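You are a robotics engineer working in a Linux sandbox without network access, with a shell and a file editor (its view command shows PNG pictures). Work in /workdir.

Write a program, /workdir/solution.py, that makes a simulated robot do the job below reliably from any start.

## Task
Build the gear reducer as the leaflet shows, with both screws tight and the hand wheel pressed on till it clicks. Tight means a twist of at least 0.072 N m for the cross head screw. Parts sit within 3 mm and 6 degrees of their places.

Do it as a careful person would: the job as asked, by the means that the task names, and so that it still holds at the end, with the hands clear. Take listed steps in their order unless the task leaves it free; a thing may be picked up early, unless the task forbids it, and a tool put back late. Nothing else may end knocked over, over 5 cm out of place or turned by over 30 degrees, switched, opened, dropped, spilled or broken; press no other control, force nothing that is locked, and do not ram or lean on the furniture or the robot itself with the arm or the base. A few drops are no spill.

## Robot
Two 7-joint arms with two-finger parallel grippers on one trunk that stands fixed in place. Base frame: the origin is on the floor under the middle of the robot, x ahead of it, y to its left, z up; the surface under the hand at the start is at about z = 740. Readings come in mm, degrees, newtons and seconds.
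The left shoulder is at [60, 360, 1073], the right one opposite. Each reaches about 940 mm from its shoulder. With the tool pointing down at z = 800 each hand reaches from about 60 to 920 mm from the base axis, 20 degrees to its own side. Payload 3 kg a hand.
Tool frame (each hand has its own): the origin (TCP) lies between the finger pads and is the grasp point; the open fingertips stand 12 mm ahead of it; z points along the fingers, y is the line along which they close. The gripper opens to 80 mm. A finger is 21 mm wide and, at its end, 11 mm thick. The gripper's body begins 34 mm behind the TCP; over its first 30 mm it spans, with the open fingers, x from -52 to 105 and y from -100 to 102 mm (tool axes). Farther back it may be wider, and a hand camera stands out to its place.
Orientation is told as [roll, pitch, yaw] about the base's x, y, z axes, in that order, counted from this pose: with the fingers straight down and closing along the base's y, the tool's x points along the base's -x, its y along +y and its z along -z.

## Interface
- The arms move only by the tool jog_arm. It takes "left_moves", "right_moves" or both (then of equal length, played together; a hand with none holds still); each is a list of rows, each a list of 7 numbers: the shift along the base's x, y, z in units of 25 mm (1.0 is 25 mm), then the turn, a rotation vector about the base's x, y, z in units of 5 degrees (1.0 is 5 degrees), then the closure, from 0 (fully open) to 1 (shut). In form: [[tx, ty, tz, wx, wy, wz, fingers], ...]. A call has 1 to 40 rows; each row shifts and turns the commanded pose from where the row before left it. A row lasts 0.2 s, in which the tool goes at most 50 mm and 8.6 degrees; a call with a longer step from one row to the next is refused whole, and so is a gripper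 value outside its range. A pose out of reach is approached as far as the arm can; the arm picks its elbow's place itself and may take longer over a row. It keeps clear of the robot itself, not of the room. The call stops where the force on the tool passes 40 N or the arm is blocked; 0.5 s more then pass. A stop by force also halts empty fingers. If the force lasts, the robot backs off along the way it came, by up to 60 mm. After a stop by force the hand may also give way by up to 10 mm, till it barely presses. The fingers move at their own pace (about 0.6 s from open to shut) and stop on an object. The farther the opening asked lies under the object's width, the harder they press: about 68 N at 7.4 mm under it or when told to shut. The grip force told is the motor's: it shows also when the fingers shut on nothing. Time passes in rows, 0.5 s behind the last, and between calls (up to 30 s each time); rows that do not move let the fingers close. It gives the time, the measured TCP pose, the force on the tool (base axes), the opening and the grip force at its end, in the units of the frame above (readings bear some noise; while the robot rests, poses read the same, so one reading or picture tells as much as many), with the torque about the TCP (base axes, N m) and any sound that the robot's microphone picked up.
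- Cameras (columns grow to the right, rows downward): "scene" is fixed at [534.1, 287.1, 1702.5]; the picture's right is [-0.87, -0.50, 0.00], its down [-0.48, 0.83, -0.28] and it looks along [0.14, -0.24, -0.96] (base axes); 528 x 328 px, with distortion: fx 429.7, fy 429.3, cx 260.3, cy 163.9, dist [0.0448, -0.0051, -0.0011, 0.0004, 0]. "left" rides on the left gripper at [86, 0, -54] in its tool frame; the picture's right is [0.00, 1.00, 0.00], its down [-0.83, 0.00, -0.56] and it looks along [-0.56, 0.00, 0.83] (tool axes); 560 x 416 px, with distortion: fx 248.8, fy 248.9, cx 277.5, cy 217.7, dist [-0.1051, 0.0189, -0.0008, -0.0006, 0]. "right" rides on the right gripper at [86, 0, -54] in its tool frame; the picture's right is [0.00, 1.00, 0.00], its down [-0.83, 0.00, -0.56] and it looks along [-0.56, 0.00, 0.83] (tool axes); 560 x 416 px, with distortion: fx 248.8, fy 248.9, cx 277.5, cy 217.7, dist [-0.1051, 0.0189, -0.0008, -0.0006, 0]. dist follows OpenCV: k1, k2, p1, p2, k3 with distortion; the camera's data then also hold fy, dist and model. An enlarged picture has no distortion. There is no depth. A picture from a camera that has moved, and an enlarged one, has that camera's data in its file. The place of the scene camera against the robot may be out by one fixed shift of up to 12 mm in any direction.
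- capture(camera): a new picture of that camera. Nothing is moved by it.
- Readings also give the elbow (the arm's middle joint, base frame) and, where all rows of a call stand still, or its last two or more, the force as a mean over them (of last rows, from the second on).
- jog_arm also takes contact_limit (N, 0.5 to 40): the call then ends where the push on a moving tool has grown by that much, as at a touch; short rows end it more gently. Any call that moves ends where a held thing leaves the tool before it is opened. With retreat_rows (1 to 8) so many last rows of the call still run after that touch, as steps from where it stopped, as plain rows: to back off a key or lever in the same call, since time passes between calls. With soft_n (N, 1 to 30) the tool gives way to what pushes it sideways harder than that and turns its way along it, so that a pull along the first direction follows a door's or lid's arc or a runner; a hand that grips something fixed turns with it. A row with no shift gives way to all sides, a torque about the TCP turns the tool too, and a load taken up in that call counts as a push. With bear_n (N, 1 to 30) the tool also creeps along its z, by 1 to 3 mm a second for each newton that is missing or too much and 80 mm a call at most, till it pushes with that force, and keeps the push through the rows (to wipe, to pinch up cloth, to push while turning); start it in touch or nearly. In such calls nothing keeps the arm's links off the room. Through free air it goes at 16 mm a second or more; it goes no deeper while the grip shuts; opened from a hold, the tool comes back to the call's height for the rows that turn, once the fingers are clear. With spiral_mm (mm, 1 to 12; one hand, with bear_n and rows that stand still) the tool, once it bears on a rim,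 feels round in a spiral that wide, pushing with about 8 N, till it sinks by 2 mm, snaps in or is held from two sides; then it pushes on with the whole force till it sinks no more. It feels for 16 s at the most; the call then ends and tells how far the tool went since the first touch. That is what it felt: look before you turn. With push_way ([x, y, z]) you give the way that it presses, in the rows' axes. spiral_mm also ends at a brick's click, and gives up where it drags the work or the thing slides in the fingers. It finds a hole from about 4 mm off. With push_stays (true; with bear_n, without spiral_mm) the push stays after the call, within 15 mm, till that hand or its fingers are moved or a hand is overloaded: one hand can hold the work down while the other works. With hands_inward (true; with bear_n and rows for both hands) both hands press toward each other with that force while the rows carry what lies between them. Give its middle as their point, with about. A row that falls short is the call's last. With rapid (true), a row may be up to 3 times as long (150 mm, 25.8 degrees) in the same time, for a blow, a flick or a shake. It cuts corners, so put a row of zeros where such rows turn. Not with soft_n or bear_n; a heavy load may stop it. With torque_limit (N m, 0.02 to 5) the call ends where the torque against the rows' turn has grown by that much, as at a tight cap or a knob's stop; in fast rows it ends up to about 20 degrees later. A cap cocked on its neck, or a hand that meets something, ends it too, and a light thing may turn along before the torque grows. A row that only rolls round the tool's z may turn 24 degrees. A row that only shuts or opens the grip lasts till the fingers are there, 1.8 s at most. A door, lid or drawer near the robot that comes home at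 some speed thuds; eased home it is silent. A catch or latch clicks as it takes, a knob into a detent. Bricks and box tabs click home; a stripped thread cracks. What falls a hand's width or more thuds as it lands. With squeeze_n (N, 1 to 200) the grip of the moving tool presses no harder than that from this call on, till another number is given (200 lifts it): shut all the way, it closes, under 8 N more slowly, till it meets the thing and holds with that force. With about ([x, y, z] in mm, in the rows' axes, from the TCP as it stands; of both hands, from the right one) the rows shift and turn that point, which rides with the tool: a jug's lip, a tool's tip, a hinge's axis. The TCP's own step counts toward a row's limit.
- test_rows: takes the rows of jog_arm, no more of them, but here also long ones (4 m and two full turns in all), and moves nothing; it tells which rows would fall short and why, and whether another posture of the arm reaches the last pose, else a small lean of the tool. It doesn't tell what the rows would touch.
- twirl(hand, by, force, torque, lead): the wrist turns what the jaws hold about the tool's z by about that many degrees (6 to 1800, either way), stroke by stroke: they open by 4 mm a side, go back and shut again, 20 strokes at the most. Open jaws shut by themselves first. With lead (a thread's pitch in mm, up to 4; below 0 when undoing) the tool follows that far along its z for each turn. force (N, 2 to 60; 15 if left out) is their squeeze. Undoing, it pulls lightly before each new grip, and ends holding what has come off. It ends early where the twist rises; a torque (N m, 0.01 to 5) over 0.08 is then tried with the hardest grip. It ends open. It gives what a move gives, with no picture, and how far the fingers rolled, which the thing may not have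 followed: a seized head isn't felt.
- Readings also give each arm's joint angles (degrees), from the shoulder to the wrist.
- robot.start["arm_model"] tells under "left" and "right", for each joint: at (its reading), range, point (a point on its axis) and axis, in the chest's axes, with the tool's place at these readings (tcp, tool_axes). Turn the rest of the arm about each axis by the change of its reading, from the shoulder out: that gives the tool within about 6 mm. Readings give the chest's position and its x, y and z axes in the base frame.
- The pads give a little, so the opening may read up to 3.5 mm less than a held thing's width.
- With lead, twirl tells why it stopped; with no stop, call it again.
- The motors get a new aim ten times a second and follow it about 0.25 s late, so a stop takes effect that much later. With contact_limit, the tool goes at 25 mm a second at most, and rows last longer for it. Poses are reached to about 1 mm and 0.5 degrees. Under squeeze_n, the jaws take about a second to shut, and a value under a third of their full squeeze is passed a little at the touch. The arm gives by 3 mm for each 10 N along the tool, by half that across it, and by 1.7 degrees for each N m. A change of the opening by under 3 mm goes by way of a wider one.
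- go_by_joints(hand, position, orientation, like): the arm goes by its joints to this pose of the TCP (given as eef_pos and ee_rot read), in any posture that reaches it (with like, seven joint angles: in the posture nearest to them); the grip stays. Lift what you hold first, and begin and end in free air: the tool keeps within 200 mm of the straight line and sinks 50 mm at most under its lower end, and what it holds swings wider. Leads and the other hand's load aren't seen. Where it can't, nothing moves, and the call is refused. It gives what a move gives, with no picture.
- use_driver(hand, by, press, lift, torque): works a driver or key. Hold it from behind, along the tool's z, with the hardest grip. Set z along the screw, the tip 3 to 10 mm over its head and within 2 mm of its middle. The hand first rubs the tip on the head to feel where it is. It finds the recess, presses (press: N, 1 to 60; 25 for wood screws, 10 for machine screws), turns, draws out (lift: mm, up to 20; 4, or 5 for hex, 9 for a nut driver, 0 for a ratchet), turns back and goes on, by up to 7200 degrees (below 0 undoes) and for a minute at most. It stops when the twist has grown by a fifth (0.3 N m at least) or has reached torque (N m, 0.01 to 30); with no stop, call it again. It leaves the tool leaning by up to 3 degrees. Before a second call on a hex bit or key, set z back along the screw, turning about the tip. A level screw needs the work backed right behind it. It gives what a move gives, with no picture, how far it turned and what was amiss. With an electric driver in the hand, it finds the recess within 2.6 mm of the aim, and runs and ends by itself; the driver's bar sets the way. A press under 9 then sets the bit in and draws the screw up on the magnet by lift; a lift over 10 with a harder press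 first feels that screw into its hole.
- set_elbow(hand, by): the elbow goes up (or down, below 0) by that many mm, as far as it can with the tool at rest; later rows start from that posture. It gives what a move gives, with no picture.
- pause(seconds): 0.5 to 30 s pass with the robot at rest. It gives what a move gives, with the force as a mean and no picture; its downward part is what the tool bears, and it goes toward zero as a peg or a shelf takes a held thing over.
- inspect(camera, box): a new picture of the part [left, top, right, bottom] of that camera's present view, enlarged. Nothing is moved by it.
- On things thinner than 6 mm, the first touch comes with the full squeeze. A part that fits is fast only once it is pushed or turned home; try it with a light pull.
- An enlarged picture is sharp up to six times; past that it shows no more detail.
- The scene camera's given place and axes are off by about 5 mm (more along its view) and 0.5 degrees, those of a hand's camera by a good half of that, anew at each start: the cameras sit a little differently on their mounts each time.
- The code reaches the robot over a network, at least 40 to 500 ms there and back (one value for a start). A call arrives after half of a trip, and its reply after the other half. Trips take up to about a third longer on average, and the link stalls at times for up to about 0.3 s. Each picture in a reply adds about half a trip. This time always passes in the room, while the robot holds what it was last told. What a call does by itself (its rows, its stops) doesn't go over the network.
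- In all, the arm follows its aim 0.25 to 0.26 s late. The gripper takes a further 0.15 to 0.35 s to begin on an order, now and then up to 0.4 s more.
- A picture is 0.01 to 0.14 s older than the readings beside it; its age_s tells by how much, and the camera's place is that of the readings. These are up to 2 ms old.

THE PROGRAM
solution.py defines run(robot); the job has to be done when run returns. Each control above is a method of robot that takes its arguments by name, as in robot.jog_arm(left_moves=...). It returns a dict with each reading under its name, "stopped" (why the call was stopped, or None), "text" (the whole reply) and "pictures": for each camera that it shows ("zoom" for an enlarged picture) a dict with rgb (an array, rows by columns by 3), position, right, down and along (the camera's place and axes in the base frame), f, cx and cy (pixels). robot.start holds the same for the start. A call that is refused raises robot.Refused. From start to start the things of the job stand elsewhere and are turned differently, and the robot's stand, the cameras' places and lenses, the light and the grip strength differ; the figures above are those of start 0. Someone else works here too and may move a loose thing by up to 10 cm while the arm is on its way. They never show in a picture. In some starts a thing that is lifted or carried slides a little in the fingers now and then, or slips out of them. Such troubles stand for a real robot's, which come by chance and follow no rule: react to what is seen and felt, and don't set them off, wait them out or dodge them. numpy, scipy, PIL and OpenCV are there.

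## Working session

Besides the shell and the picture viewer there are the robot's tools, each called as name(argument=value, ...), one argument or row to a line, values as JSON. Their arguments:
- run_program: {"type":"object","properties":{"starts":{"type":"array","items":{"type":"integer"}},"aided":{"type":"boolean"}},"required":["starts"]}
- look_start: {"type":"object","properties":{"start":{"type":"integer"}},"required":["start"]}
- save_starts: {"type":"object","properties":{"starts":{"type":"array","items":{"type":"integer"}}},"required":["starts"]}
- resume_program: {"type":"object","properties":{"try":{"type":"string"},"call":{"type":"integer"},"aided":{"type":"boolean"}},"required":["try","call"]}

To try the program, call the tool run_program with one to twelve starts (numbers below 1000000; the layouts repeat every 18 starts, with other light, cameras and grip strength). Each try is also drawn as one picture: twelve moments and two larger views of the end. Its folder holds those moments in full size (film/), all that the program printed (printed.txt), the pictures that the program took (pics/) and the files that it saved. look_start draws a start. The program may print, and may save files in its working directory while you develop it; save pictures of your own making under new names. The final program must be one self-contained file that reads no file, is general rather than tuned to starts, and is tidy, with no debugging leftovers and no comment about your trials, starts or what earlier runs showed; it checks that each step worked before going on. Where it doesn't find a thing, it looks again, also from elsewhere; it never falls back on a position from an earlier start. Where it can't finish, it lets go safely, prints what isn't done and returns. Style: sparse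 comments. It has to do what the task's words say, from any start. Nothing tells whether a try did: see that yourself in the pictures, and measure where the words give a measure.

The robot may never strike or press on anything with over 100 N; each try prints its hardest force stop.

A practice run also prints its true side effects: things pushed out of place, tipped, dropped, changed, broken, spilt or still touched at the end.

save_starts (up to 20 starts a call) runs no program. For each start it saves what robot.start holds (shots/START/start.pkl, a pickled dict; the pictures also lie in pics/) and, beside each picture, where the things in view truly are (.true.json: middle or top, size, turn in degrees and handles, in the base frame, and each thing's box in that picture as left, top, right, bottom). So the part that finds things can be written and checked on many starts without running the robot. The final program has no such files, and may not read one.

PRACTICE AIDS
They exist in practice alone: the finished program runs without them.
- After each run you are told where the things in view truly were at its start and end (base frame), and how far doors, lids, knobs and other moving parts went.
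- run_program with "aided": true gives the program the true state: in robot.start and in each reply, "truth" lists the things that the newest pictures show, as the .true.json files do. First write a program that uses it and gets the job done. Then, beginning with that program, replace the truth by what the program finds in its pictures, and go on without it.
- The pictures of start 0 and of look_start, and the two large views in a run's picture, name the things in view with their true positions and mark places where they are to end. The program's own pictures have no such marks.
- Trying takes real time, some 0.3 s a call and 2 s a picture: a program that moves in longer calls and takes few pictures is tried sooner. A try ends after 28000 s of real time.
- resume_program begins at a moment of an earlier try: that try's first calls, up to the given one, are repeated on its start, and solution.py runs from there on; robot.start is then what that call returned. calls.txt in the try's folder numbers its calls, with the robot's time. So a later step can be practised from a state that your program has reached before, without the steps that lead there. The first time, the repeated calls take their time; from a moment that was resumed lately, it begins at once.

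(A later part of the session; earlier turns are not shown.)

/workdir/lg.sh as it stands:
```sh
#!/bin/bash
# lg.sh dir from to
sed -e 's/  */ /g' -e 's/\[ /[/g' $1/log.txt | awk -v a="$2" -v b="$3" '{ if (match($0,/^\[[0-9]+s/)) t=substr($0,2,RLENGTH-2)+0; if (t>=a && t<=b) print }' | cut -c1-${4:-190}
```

```bash
cd /workdir; F() { grep -v "=====\|^ *at \|blob\|truth reducer" | sed -e 's/stopped in row/row/; s/(left hand)//; s/(right hand)//; s/; the commanded pose.*//'; }; ./lg.sh runs/029_start4 800 1030 150 | F; ./lg.sh runs/029_start4 1140 1168 150; for s in 11 13 2 8 9 15; do echo $s; grep -a "lift screw\|truth cross" runs/029_start$s/log.txt | sed -e 's/  */ /g' | awk '/lift screw/{printf "%s %s | ", $8,$11} /truth/{printf "%s %s; ", $9,$12}'; echo; done
```

```text
[809s #244] n074 locate screw 0.55 0.89 [1.48 -2.26 0.12 0.11 0.04 0. ]
[811s #245] pick screw left 2.72 -69.82 [0.11 0.04 0. ] 34.04 [0. 0. 9.5] 14.00
[816s #248] gripped 7.40 [-0.1 0.1 0.9]
[821s #251] n075 in hand screw 0.34 0.95 [0.67 0.05 -1.14 0.65 -0.23 0. ]
[821s #252] n076 base 0.52 0.90 [1.36 0.43 0.21 0.29 0.29 -0.15]
[845s #254] bear 5 [-2.08 -1.52 -3.2 -0.02 -0.05 0.12] [1.3 0.5 2.6]
[847s #255] bear 5 [-2.08 -1.52 -3.2 -0.02 -0.05 0.12] [-0.9 0.5 5.1]
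[851s #258] n077 base 0.52 0.79 [-0.6 -0.13 -0.94 -0.14 0.74 0.3 ]
[851s #258] n078 lift screw 0.51 0.76 0.00 [-0.54 -0.18 -0.19 0.96 -1.02 -0.32]
 truth cross head screw [703.0, 112.0, 806.0] foot/top [798.0, 814.0] yaw -100.0 tilt 0
[874s #260] n079 locate screw 0.54 0.88 [1.09 -3.87 0.19 0.1 0.01 -0. ]
[875s #261] pick screw left 3.26 -79.83 [0.1 0.01 0. ] 20.99 [0. 0. 9.5] 14.00
[880s #264] gripped 7.70 [0.6 -0.4 0.2]
[886s #267] n080 in hand screw 0.37 0.89 [2.48 0.04 -0.18 0.01 -0.18 0. ]
[886s #268] n081 base 0.52 0.79 [-1.69 0.69 -0.85 0.18 0.96 0.01]
[896s #270] bear 5 [-0.65 -0.48 -1.28 0.08 0.19 0.02] [1. 0.4 3.4]
[900s #273] n082 base 0.56 0.84 [-0.1 1.03 2.2 0.42 0.6 0.09]
[900s #273] n083 lift screw 0.44 0.84 0.00 [-0.45 0.01 -0.08 0.56 -0.97 -0.47]
 truth cross head screw [712.0, -48.0, 806.0] foot/top [798.0, 814.0] yaw -108.0 tilt 0
[911s #275] n084 base 0.51 0.71 [-0.63 -1.31 -1.36 -0.68 0.49 0.1 ]
 <jog_arm #280> row 30 : the torque grew by the amount asked
[931s #280] stroke 7.80 [0.42 0.75 -1.02 -0.03 0.01 123.54] [0.6 0.86 0.05] [0. 0.01 -0.03] [-0.6 1.1 0.6]
[954s #287] stroke 8.00 [-0.27 0.42 -0.35 -0.02 -0.05 120.13] [-0.8 1.26 1.15] [-0.02 0. 0. ] [-0.6 -0.3 -1.8]
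[970s #293] stroke 7.60 [-0.1 0.09 -0.57 -0.03 0.01 120. ] [-0.5 0.46 0.35] [-0.03 0.02 0.03] [0. -0.1 0.2]
[985s #299] stroke 7.60 [0.01 -0.05 -0.42 0. 0. 119.96] [0.1 -0.34 1.25] [0. -0.01 -0.02] [-0.1 -0.2 0.4]
[989s #303] n085 base 0.40 0.66 [-0.34 0.52 -0.83 0.53 -0.15 -0.53]
[989s #303] n086 lift screw 0.52 0.87 1.50 [0.01 0.28 1.02 -0.98 0.01 -0.09]
 truth cross head screw [704.0, 112.0, 804.0] foot/top [796.0, 812.0] yaw 37.0 tilt 0
[1014s #306] n087 base 0.39 0.63 [0.99 1.7 1.39 0.6 0.3 -0.41]
[1158s #360] n090 base 0.55 0.68 [3.16 0.27 -2.05 0.36 0.09 0.76]
 <jog_arm #362> stopped in row 4 (left hand): the force on the tool changed by as much as was asked; the commanded pose now lies on the row's line, as
 at [707.8, 112.2, 818.8] [0.1, -0.1, 54.1] F [1.3, -0.5, 0.1] T [0.01, -0.02, -0.02] 14.7
 <jog_arm #365> stopped in row 2 (left hand): the torque grew by the amount asked; the commanded pose is now the measured one
 at [708.6, 112.8, 819.5] [0.1, -0.1, 51.2] F [-0.4, 0.9, 0.1] T [-0.03, 0.03, 0.0] 7.5
11
0.00 -1.07 | [798.0, -140.0; 0.00 -0.54 | [798.0, -110.0; 1.50 1.48 | [796.0, -19.0; 0.00 -0.16 | [795.0, -134.0; 0.00 -1.14 | [795.0, -164.0; 
13
0.00 0.01 | [798.0, -128.0; 0.00 -0.35 | [798.0, -118.0; 1.50 0.21 | [796.0, -5.0; 0.00 -0.3 | [795.0, -142.0; 0.00 -0.93 | [795.0, -154.0; 
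2
0.00 -0.63 | [798.0, -90.0; 0.00 0.21 | [798.0, -110.0; 1.50 1.25 | [796.0, 23.0; 1.50 -0.03 | [795.0, -142.0; 0.00 -0.85 | [795.0, -129.0; 
8
0.00 -0.25 | [798.0, -111.0; 0.00 -0.54 | [798.0, -113.0; 1.50 -0.06 | [796.0, -170.0; 0.00 0.04 | [795.0, -141.0; 0.00 -0.82 | [795.0, -133.0; 
9
1.50 -0.14 | [798.0, -99.0; 0.00 -0.4 | [798.0, -108.0; 1.50 1.14 | [796.0, 22.0; 0.00 -0.31 | [795.0, -145.0; 0.00 -0.03 | [795.0, -124.0; 
15
0.00 -0.09 | [798.0, -151.0; 0.00 0.18 | [798.0, -80.0; 0.00 0.54 | [796.0, 3.0; 0.00 0.13 | [795.0, -114.0; 1.50 1.21 | [796.0, -81.0; 1.50 0.2 | [796.0, 167.0; 
```

```bash
cd /workdir; F() { grep -v "=====\|^ *at \|blob\|truth reducer" | sed -e 's/stopped in row/row/; s/(left hand)//; s/(right hand)//; s/; the commanded pose.*//'; }; ./lg.sh runs/029_start3 600 810 140 | F; echo; ./lg.sh runs/029_start8 605 680 140 | F
```

```text
[623s #202] n065 locate bridge 0.60 0.87 [-0.13 -0.45 0.55 -0.01 -0.02 -0.51]
[624s #203] pick bridge left 5.60 -88.11 [-0.01 -0.02 0. ] 185.38 [0. 0. 9.5] 4.00
[629s #206] gripped 25.10 [-0.3 0.4 0.4]
[636s #209] n066 in hand bridge 0.58 0.94 [0.51 -0.04 -0.48 0.43 0.11 0.17]
[636s #210] n067 base 0.38 0.71 [-1.92 -2.87 -0.83 0.15 0.02 0.24]
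[656s #213] bear 5 [0.42 -0.08 25.76 3.33 -0.46 -0.28] [-0.5 0.6 3.5]
[660s #214] bear 6 [0.42 -0.28 23.86 3.72 -0.04 -0.27] [0.8 -0.7 3.7]
[664s #215] bear 10 [2.22 -1.38 17.06 3.83 -0.34 -0.28] [0.1 0.9 9.8]
!!!!! Trying again: the bridge did not go home.
[668s #219] n068 in hand bridge 0.24 0.94 [-0.08 -0.01 0.02 -0.29 8.06 0.09]
[668s #220] n069 base 0.35 0.74 [0.92 3.33 -0.78 0.75 0.22 -0.45]
[696s #223] bear 5 [-1.8 0.87 -0.05 0.07 -0.06 0.35] [1.6 -0.3 2.1]
[698s #224] bear 5 [-1.8 0.87 -0.05 -0.33 0.12 0.22] [-1.4 0.9 3.2]
[702s #227] n070 base 0.28 0.72 [1.59 1.76 2.35 0.73 -1.17 0.42]
[702s #227] n071 lift bridge 0.64 0.92 0.00 [-0.34 0.14 -0.19 -0.16 0.64 -0.06]
 truth bearing bridge [695.0, 60.0, 803.0] foot/top [799.0, 807.0] yaw -88.0 tilt 0
[723s #229] n072 locate screw 0.52 0.88 [-0.17 -0.88 -0.02 0.15 0.07 0.01]
[724s #230] pick screw left 2.75 -74.22 [0.15 0.07 0. ] 42.06 [0. 0. 9.5] 14.00
[730s #233] gripped 7.30 [-0.2 0.1 0. ]
[734s #236] n073 in hand screw 0.29 0.95 [0.05 0. -2.2 -3.87 -0.66 -0.02]
[734s #237] n074 base 0.37 0.78 [-0.21 0.69 -0.45 -0.01 -1.57 0.08]
[757s #239] bear 5 [-0.01 -0.54 -1.39 -0.15 -0.38 0. ] [-1.3 0.9 6. ]
[761s #242] n075 base 0.49 0.75 [-0.43 -0.06 0.48 -0.38 1.18 -0.34]
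[761s #242] n076 lift screw 0.44 0.88 0.00 [-0.67 -0.15 0.06 1.21 -2.53 -0.28]
 truth cross head screw [693.0, 143.0, 806.0] foot/top [798.0, 815.0] yaw -110.0 tilt 3
[781s #244] n077 locate screw 0.51 0.88 [-0.19 -1.28 -0.07 0.14 0.01 -0. ]
[783s #245] pick screw left 2.74 -84.23 [0.14 0.01 0. ] 38.74 [0. 0. 9.5] 14.00
[788s #248] gripped 7.60 [0. 0.4 0.3]
[794s #251] n078 in hand screw 0.25 0.91 [-0.22 0.04 -0.72 -6.67 -0.14 -0.03]
[794s #252] n079 base 0.57 0.82 [1. 0.51 -1.46 0.32 0.03 -0.1 ]
[803s #254] bear 5 [-0.15 0.57 -0.7 0.01 -0.5 0.43] [0. 1.7 4.9]
[806s #257] n080 base 0.42 0.64 [-1.31 0.12 2.33 0.32 1.84 1.19]
[806s #257] n081 lift screw 0.04 0.19 1.50 [0.19 -0.07 1.15 0.37 0.2 -0.39]
 truth cross head screw [703.0, -10.0, 810.0] foot/top [802.0, 818.0] yaw -149.0 tilt 74
!!!!! Trying again: the screw is not seen in its place.

[605s #191] gripped 25.30 [0.1 -0.2 -1.3]
[609s #194] n064 in hand bridge 0.54 0.96 [0.41 -0.05 1.84 -0.43 -0.23 0.32]
[609s #195] n065 base 0.33 0.72 [1.9 0.01 -2.98 -0.38 0.15 0.36]
[632s #198] bear 5 [1.29 -0.15 26.16 2.84 0.17 0.33] [0.5 0.1 3. ]
[636s #199] bear 5 [1.09 -0.15 25.96 3.04 0.17 0.33] [-0.3 -0.3 4.1]
[640s #200] bear 6 [1.69 0.65 25.46 3.33 0.05 -0.07] [0.6 -0.4 4.9]
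[643s #201] bear 10 [3.19 -0.95 21.36 4.83 -0.07 0.12] [0.6 0.3 7.9]
!!!!! Trying again: the bridge did not go home.
[648s #205] n066 in hand bridge 0.37 0.95 [0.02 0.05 -0.18 -0.41 -4.18 -0.41]
[648s #206] n067 base 0.36 0.70 [-1.14 -0.57 1.36 0.01 -0.27 0.17]
[671s #209] bear 5 [-0.32 0.5 -1.77 0.01 0.16 -0. ] [-2. -1.9 7.5]
[675s #212] n068 base 0.49 0.73 [-0.59 0.05 0.09 -0.22 0.23 -0.02]
[675s #212] n069 lift bridge 0.72 0.94 0.00 [0.12 -0.16 0.29 0.14 0.35 0.11]
 truth bearing bridge [646.0, 56.0, 803.0] foot/top [799.0, 807.0] yaw -92.0 tilt 0
```

```bash
cd /workdir && ls && wc -l src/*.py dev.py && cat build.sh exp0.py lg.sh && cat dev.py
```

```text
__pycache__
build.sh
dev.py
dv.py
exp.py
exp0.py
exp1.py
exp2.py
exp_head.py
exp_tail.py
he.pkl
lg.sh
lib0.py
pics
runs
sheet.py
shots
solution.py
src
src_bak1
start0
sv.py
t1.py
t10.py
t11.py
t12.py
t13.py
t14.py
t15.py
t16.py
t17.py
t18.py
t19.py
t2.py
t20.py
t21.py
t22.py
t3.py
t4.py
t5.py
t6.py
t7.py
t8.py
t9.py
tab.py
  350 src/a_geom.py
  192 src/b_parts.py
  175 src/c_arm.py
  225 src/d_cell.py
  232 src/e_find.py
  334 src/f_job.py
   65 dev.py
 1573 total
#!/bin/bash
cd /workdir; cat src/[a-y]_*.py dev.py > solution.py
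if [ -n "$2" ]; then echo "STATE = '$(base64 -w0 $2)'" >> solution.py; else echo "STATE = None" >> solution.py; fi
cat ${1:-exp.py} >> solution.py; python3 -m py_compile solution.py

#!/bin/bash
# lg.sh dir from to
sed -e 's/  */ /g' -e 's/\[ /[/g' $1/log.txt | awk -v a="$2" -v b="$3" '{ if (match($0,/^\[[0-9]+s/)) t=substr($0,2,RLENGTH-2)+0; if (t>=a && t<=b) print }' | cut -c1-${4:-190}


# ---- dev hooks
import pickle, time, os
np.set_printoptions(precision=2, suppress=True, linewidth=200)
NOTES = []
def log(*a):
    with open("log.txt", "a") as f: f.write(" ".join(map(str, a)) + "\n")
_print = print
def print(*a):
    _print(f"[{CLOCK[0]:.0f}s]", *a); log("!!!!!", *a)
CLOCK = [0.0]
def note(*args, view=None, items=(), scene=()):
    txt = " ".join(f"{a:.2f}" if isinstance(a, (float, np.floating)) else str(a) for a in args)
    tag = ""
    if args[0] == "pick": LAST[0] = args[1]
    if view is not None:
        tag = f"n{len(NOTES):03d}"
        NOTES.append(dict(txt=txt, rgb=view.rgb, f=view.f, centre=view.centre, pose=view.pose, poses=[p for _, p in items]))
        im = view.rgb.copy()
        for shape, pose in items:
            p, _ = outline(view, shape, pose, scene)
            for u, v in view.project(carry(pose, p)):
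                cv2.circle(im, (int(round(u * 16)), int(round(v * 16))), 9, (255, 0, 255), -1, cv2.LINE_AA, 4)
        cv2.putText(im, txt[:60], (3, 405), 0, 0.45, (255, 255, 0), 1)
        cv2.imwrite(f"{tag}.jpg", im[:, :, ::-1])
    log(f"[{CLOCK[0]:.0f}s #{CALLS[0]}] {tag} {txt}")
BIAS = [0]; CALLS = [0]; LAST = [None]
TRUTH = {}
class Spy:
    def __init__(self, robot):
        self._r = robot; self.start = robot.start; self.Refused = robot.Refused
    def __getattr__(self, name):
        f = getattr(self._r, name)
        def call(**k):
            r = f(**k); CALLS[0] += 1
            CLOCK[0] = r.get("time", CLOCK[0])
            if "truth" in r: TRUTH["now"] = r["truth"]
            if name not in ("inspect", "capture"):
                extra = [l for l in r["text"].split("\n") if not l.startswith(("time", "left_", "right_", "chest", "left joints", "right joints"))]
                if extra: log(f"   <{name} #{CALLS[0]}>", " | ".join(extra)[:400])
                if r.get("stopped"):
                    h = "left" if "left_moves" in k or k.get("hand") == "left" else "right"
                    log("      at", r[h + "_eef_pos"], r[h + "_ee_rot"], "F", r[h + "_force"], "T", r[h + "_torque"], r[h + "_opening"])
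                    if "left the tool" in r["stopped"]:
                        _print(f"[{CLOCK[0]:.0f}s] SLIP", LAST[0], r[h + "_eef_pos"])
            return r
        return call
def truth(name):
    return [(t["centre"], t["yaw"], t["tilt"]) for t in TRUTH.get("now", []) if t["name"] == name]
def dump():
    pickle.dump(NOTES, open("notes.pkl", "wb"))
NAMES = {"reducer base": BASE, "flanged bush": BUSH, "input shaft": INPUT_SHAFT, "short shaft": SHORT_SHAFT, "pinion gear": PINION,
         "double gear": DOUBLE_GEAR, "gear spacer": SPACER, "output gear": OUTPUT_GEAR, "bearing bridge": BRIDGE, "hand wheel": WHEEL}
NAMES["cross head screw"] = SCREW
def show_truth(cell, *names, last=None):
    for t in TRUTH.get("now", []):
        if t["name"] in names and (t["name"] == "reducer base" or norm(np.subtract(t["centre"], last.middle)[:2]) < 15):
            log("      truth", t["name"], t["centre"], "foot/top", t["foot_top_z"], "yaw", t["yaw"], "tilt", t["tilt"])
_run = run
def run(robot):
    try:
        _run(Spy(robot))
    finally:
        dump()
```

```bash
cd /workdir && cat src/a_geom.py
```

```text
import functools
import itertools

import cv2
import numpy as np
from scipy import ndimage
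from scipy.spatial import cKDTree
from scipy.spatial.transform import Rotation

TABLE = 740.0
UP = np.array([0.0, 0.0, 1.0])
DOWNWARD = np.diag([-1.0, 1.0, -1.0])


# ---------------------------------------------------------------- geometry

def rot(vector):
    return Rotation.from_rotvec(np.asarray(vector, float), degrees=True).as_matrix()


def rotvec(matrix):
    return Rotation.from_matrix(matrix[:3, :3]).as_rotvec(degrees=True)


def frame(place=(0, 0, 0), turn=None):
    pose = np.eye(4)
    pose[:3, 3] = place
    if turn is not None:
        pose[:3, :3] = turn if np.ndim(turn) == 2 else rot([0, 0, turn])
    return pose


def inv(pose):
    return np.linalg.inv(pose)


def carry(pose, points):
    return np.asarray(points, float) @ pose[:3, :3].T + pose[:3, 3]


def shifted(pose, by):
    return frame(by) @ pose


def nudged(pose, step):
    """The pose shifted by step[:3] and turned about its own origin by step[3:], in the outer axes."""
    return frame(pose[:3, 3] + step[:3], rot(step[3:]) @ pose[:3, :3])


def difference(a, b):
    return np.r_[a[:3, 3] - b[:3, 3], rotvec(a[:3, :3] @ b[:3, :3].T)]


def yaw_of(pose):
    return np.degrees(np.arctan2(pose[1, 0], pose[0, 0]))


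def lean_of(pose):
    return np.degrees(np.arccos(np.clip(pose[2, 2], -1, 1)))


def wrap(angle, period=360.0):
    return (angle + period / 2) % period - period / 2


def norm(vector):
    return float(np.linalg.norm(vector))


def polar(radius, degrees):
    angle = np.radians(degrees)
    return np.stack([radius * np.cos(angle), radius * np.sin(angle)], -1)


# ---------------------------------------------------------------- shapes

class Round:
    """A body of revolution; the profile lists (z, radius) from the bottom up."""

    def __init__(self, profile, at=(0, 0), rims=None):
        self.z, self.r = np.array(profile, float).T
        self.at, self.low, self.high = np.array(at, float), self.z[0], self.z[-1]
        self.rims = range(len(profile)) if rims is None else rims

    def contains(self, points):
        z = points[..., 2]
        away = np.hypot(points[..., 0] - self.at[0], points[..., 1] - self.at[1])
        return away < np.interp(z, self.z, self.r, left=0, right=0)

    def lines(self, eye, pitch, hollow):
        for i in self.rims:
            count = max(16, int(2 * np.pi * self.r[i] / pitch))
            angles = np.arange(count) * 360 / count
            yield (np.c_[self.at + polar(self.r[i], angles), np.full(count, self.z[i])],
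                   np.c_[polar(1, angles + 90), np.zeros(count)])
        toward = eye[:2] - self.at
        for i in range(len(self.z) - 1):
            if not hollow and self.r[i] == self.r[i + 1] and norm(toward) > 2 * self.r[i]:
                middle = np.degrees(np.arctan2(toward[1], toward[0]))
                half = np.degrees(np.arccos(self.r[i] / norm(toward)))
                for side in self.at + polar(self.r[i], np.array([middle - half, middle + half])):
                    yield segment([*side, self.z[i]], [*side, self.z[i + 1]], pitch)


class Prism:
    """An upright prism whose outline can be seen whole from its middle."""

    def __init__(self, outline, low, high, at=(0, 0), levels=None, uprights=True):
        self.at = np.array(at, float)
        self.outline = np.array(outline, float)
        self.low, self.high, self.uprights = low, high, uprights
        self.levels = (low, high) if levels is None else levels
        after = np.roll(self.outline, -1, 0)
        dense = np.concatenate([np.linspace(a, b, 60) for a, b in zip(self.outline, after)])
        self.reach = np.interp(np.linspace(-np.pi, np.pi, 1441), np.arctan2(dense[:, 1], dense[:, 0]),
                               np.hypot(*dense.T), period=2 * np.pi)

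    def contains(self, points):
        x, y, z = points[..., 0] - self.at[0], points[..., 1] - self.at[1], points[..., 2]
        reach = self.reach[np.rint(np.arctan2(y, x) * 720 / np.pi + 720).astype(int)]
        return (z > self.low) & (z < self.high) & (np.hypot(x, y) < reach)

    def lines(self, eye, pitch, hollow):
        corners = self.outline + self.at
        for a, b in zip(corners, np.roll(corners, -1, 0)):
            for z in self.levels:
                yield segment([*a, z], [*b, z], pitch)
            if self.uprights:
                yield segment([*a, self.low], [*a, self.high], pitch)


class Strokes:
    """Free lines that only count as edges."""

    def __init__(self, pairs):
        self.pairs = pairs

    def lines(self, eye, pitch, hollow):
        return [segment(a, b, pitch) for a, b in self.pairs]


def segment(a, b, pitch):
    a, b = np.array(a, float), np.array(b, float)
    count = max(1, int(norm(b - a) / pitch))
    share = (np.arange(count) + 0.5)[:, None] / count
    return a + share * (b - a), np.tile((b - a) / norm(b - a), (count, 1))


def rectangle(length, width):
    return np.array([[1, 1], [-1, 1], [-1, -1], [1, -1]]) * [length / 2, width / 2]


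def hexagon(across, turn=0.0):
    return polar(across / np.sqrt(3), np.arange(6) * 60 + turn)


class Shape:
    def __init__(self, bodies, holes=(), marks=(), pitch=1.0):
        self.bodies, self.holes, self.marks, self.pitch = bodies, holes, marks, pitch

    def contains(self, points):
        inside = np.zeros(points.shape[:-1], bool)
        for body in self.bodies:
            inside |= body.contains(points)
        for hole in self.holes:
            inside[inside] = ~hole.contains(points[inside])
        return inside

    def edges(self, eye):
        lines = [line for group in (self.bodies, self.holes, self.marks) for item in group
                 for line in item.lines(eye, self.pitch, group is self.holes)]
        return [np.concatenate(part) for part in zip(*lines)]


class Group:
    """Shapes that keep their places among each other, given as (shape, pose) pairs."""

    def __init__(self, members):
        self.members = members

    def contains(self, points):
        return np.any([shape.contains(carry(inv(pose), points)) for shape, pose in self.members], 0)

    def edges(self, eye):
        lines = [(pose, *shape.edges(carry(inv(pose), eye))) for shape, pose in self.members]
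        return (np.concatenate([carry(pose, points) for pose, points, _ in lines]),
                np.concatenate([ways @ pose[:3, :3].T for pose, _, ways in lines]))


RAY = np.r_[0.5:6:0.5, 6:30:1.0, 30:170:2.5]


def unhidden(points, eye, scene):
    """Which points can be seen from the eye past the (shape, pose) pairs of the scene."""
    way = eye - points
    way /= np.linalg.norm(way, axis=1, keepdims=True)
    seen = np.ones(len(points), bool)
    for shape, pose in scene:
        back = inv(pose)
        rays = carry(back, points[seen])[:, None] + (way[seen] @ back[:3, :3].T)[:, None] * RAY[:, None]
        seen[seen] = ~shape.contains(rays).any(1)
    return seen


# ---------------------------------------------------------------- pictures

class View:
    """A picture without distortion, and the pose of the camera that took it."""

    def __init__(self, picture, pose=None):
        self.f, self.centre = picture["f"], np.array([picture["cx"], picture["cy"]])
        self.rgb = np.ascontiguousarray(picture["rgb"])
        if picture.get("dist") is not None:
            lens = np.array([[self.f, 0, picture["cx"]], [0, picture["fy"], picture["cy"]], [0, 0, 1]])
            self.rgb = cv2.undistort(self.rgb, lens, np.array(picture["dist"], float))
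        if pose is None:
            pose = frame(picture["position"], np.array([picture[k] for k in ("right", "down", "along")]).T)
        self.pose = pose
        self.size = np.array(self.rgb.shape[1::-1])
        self.tone = cv2.GaussianBlur(self.rgb.astype(np.float32) + 25, (0, 0), 0.7)

    @property
    def eye(self):
        return self.pose[:3, 3]

    def project(self, points):
        local = (points - self.eye) @ self.pose[:3, :3]
        return self.centre + self.f * local[..., :2] / np.maximum(local[..., 2:], 1)

    def ground(self, pixels, z):
        flat = (np.asarray(pixels, float) - self.centre) / self.f
        way = np.concatenate([flat, np.ones(flat.shape[:-1] + (1,))], -1) @ self.pose[:3, :3].T
        return self.eye + way * (z - self.eye[2]) / way[..., 2:]

    def shows(self, pixels, margin=3):
        return ((pixels > margin) & (pixels < self.size - 1 - margin)).all(-1)

    def scale(self, point):
        return self.f / ((point - self.eye) @ self.pose[:3, 2])

    def sample(self, pixels, image=None):
        image = self.tone if image is None else image
        flat = pixels.reshape(-1, 2).astype(np.float32)
        rows = np.resize(flat, (len(flat) // 4096 + 1, 4096, 2))
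        values = cv2.remap(image, rows, None, cv2.INTER_LINEAR, borderMode=cv2.BORDER_REPLICATE)
        return values.reshape(-1, *image.shape[2:])[:len(flat)].reshape(pixels.shape[:-1] + image.shape[2:])


def outline(view, shape, pose, scene=()):
    """The shape's edge points that the view shows, and their directions, in the shape's frame."""
    points, ways = shape.edges(carry(inv(pose), view.eye))
    world = carry(pose, points)
    keep = view.shows(view.project(world))
    keep[keep] = unhidden(world[keep], view.eye, [(shape, pose), *scene])
    return points[keep], ways[keep]


def across(view, pose, points, ways):
    pixels = view.project(carry(pose, points))
    along = view.project(carry(pose, points + 0.05 * ways)) - pixels
    along /= np.linalg.norm(along, axis=1, keepdims=True) + 1e-9
    return pixels, np.c_[-along[:, 1], along[:, 0]]


def nearest_edges(view, pixels, normals, reach):
    """Offset along each normal to the likeliest edge in the picture, and that edge's strength."""
    steps = np.arange(-np.ceil(reach) - 1.5, np.ceil(reach) + 2, 0.5)
    line = pixels[:, None] + steps[:, None] * normals[:, None]
    aside = normals[:, None, ::-1] * [1, -1]
    tone = sum(view.sample(line + k * aside) for k in (-1.2, 0, 1.2)) / 3
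    slope = np.linalg.norm((tone[:, 2:] - tone[:, :-2]) / tone.mean(1, keepdims=True), axis=2)
    before, middle, after = slope[:, :-2], slope[:, 1:-1], slope[:, 2:]
    peaks = (middle > before) & (middle >= after)
    best = np.argmax(peaks * np.sqrt(middle) * np.exp(-(steps[2:-2] / reach) ** 2), 1)
    before, middle, after, peaks = (a[np.arange(len(best)), best] for a in (before, middle, after, peaks))
    offset = steps[2:-2][best] + 0.25 * (after - before) / np.maximum(2 * middle - before - after, 1e-6)
    return offset * peaks, middle * peaks


class Fit:
    def __init__(self, pose, support, spread):
        self.pose, self.support, self.spread = pose, support, spread


def fit(views, shape, pose, slack, scene=(), reach=2.0, pivot=(0, 0, 0), expect=None):
    """Fits the shape's edges to the pictures; slack tells how far the pivot may be off (mm, degrees)."""
    back = frame(-np.asarray(pivot, float))
    start, pose = (pose if expect is None else expect) @ frame(pivot), pose @ frame(pivot)
    prior = np.diag(1 / np.square(np.asarray(slack, float)))
    for stage, window in enumerate(np.geomspace(reach, min(reach, 0.3), 8)):
        if stage % 3 == 0:
            seen = [outline(view, shape, pose @ back, scene) for view in views]
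        terms = []
        for view, (points, ways) in zip(views, seen):
            if len(points) < 8:
                continue
            points = points - pivot
            pixels, normals = across(view, pose, points, ways)
            width = max(2.0, window * view.scale(pose[:3, 3]))
            offset, strength = nearest_edges(view, pixels, normals, width)
            slopes = np.stack([((view.project(carry(nudged(pose, step), points)) - pixels) * normals).sum(1)
                               for step in np.eye(6) * 0.01], 1) / 0.01
            terms.append((slopes, offset, strength, np.full(len(offset), width)))
        if not terms:
            return Fit(pose @ back, 0.0, np.asarray(slack, float))
        slopes, offset, strength, width = (np.concatenate(part) for part in zip(*terms))
        step = np.zeros(6)
        for _ in range(4):
            miss = offset - slopes @ step
            weight = np.clip(strength / 0.1, 0, 1) / (1 + (3 * miss / width) ** 2) * 4 / width ** 2
            hessian = slopes.T @ (slopes * weight[:, None]) + prior
            step = np.linalg.solve(hessian, slopes.T @ (weight * offset) - prior @ difference(pose, start))
        pose = nudged(pose, step)
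    support = np.mean((np.abs(miss) < 0.5 * width) & (strength > 0.025))
    return Fit(pose @ back, support, np.sqrt(np.diag(np.linalg.inv(hessian))))


def edge_maps(view, blur):
    """For twelve directions, how clearly an edge runs across that direction at each pixel."""
    tone = np.log(cv2.GaussianBlur(view.tone, (0, 0), blur))
    gx, gy = (cv2.Sobel(tone, cv2.CV_32F, *order) * (np.hypot(blur, 1) / 8) for order in ((1, 0), (0, 1)))
    xx, xy, yy = (gx * gx).sum(2), (gx * gy).sum(2), (gy * gy).sum(2)
    sizes = [np.sqrt(np.maximum(c * c * xx + 2 * c * s * xy + s * s * yy, 0))
             for c, s in polar(1, np.arange(12) * 15).astype(np.float32)]
    return [(sizes[i] - sizes[i - 6]) / (sizes[i] + sizes[i - 6] + 0.04) for i in range(12)]


def search(view, shape, poses, radius, scene=(), grain=0.5, level=True):
    """Shifts each pose by up to radius mm, level or across the view; gives (score, pose), best first."""
    scale = view.scale(poses[0][:3, 3])
    blur = max(0.8, grain * scale)
    maps = np.pad(edge_maps(view, blur), ((0, 0), (1, 1), (1, 1)))
    steps = np.linspace(-radius, radius, 2 * int(np.ceil(radius * scale / max(1.0, 0.8 * blur))) + 1)
    shifts = np.array(list(itertools.product(steps, steps))) @ (np.eye(3) if level else view.pose[:3, :3].T)[:2]
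    moves = (shifts @ view.pose[:3, :3]).astype(np.float32)
    found = []
    for pose in poses:
        points, ways = outline(view, shape, pose, scene)
        if len(points) < 8:
            continue
        every = 1 + len(points) // 500
        normals = across(view, pose, points[::every], ways[::every])[1]
        kinds = np.rint(np.arctan2(normals[:, 1], normals[:, 0]) * 12 / np.pi).astype(int) % 12
        local = carry(inv(view.pose) @ pose, points[::every]).astype(np.float32)
        x, y, depth = (local[:, k] + moves[:, k, None] for k in range(3))
        u, v = (np.clip(float(view.f) * a / depth + float(centre + 1.5), 0, size + 1).astype(np.int32)
                for a, centre, size in zip((x, y), view.centre, view.size.tolist()))
        score = maps[kinds, v, u].mean(1)
        found.append((float(score.max()), shifted(pose, shifts[np.argmax(score)])))
    return sorted(found, key=lambda entry: -entry[0]) or [(0.0, poses[0])]
```

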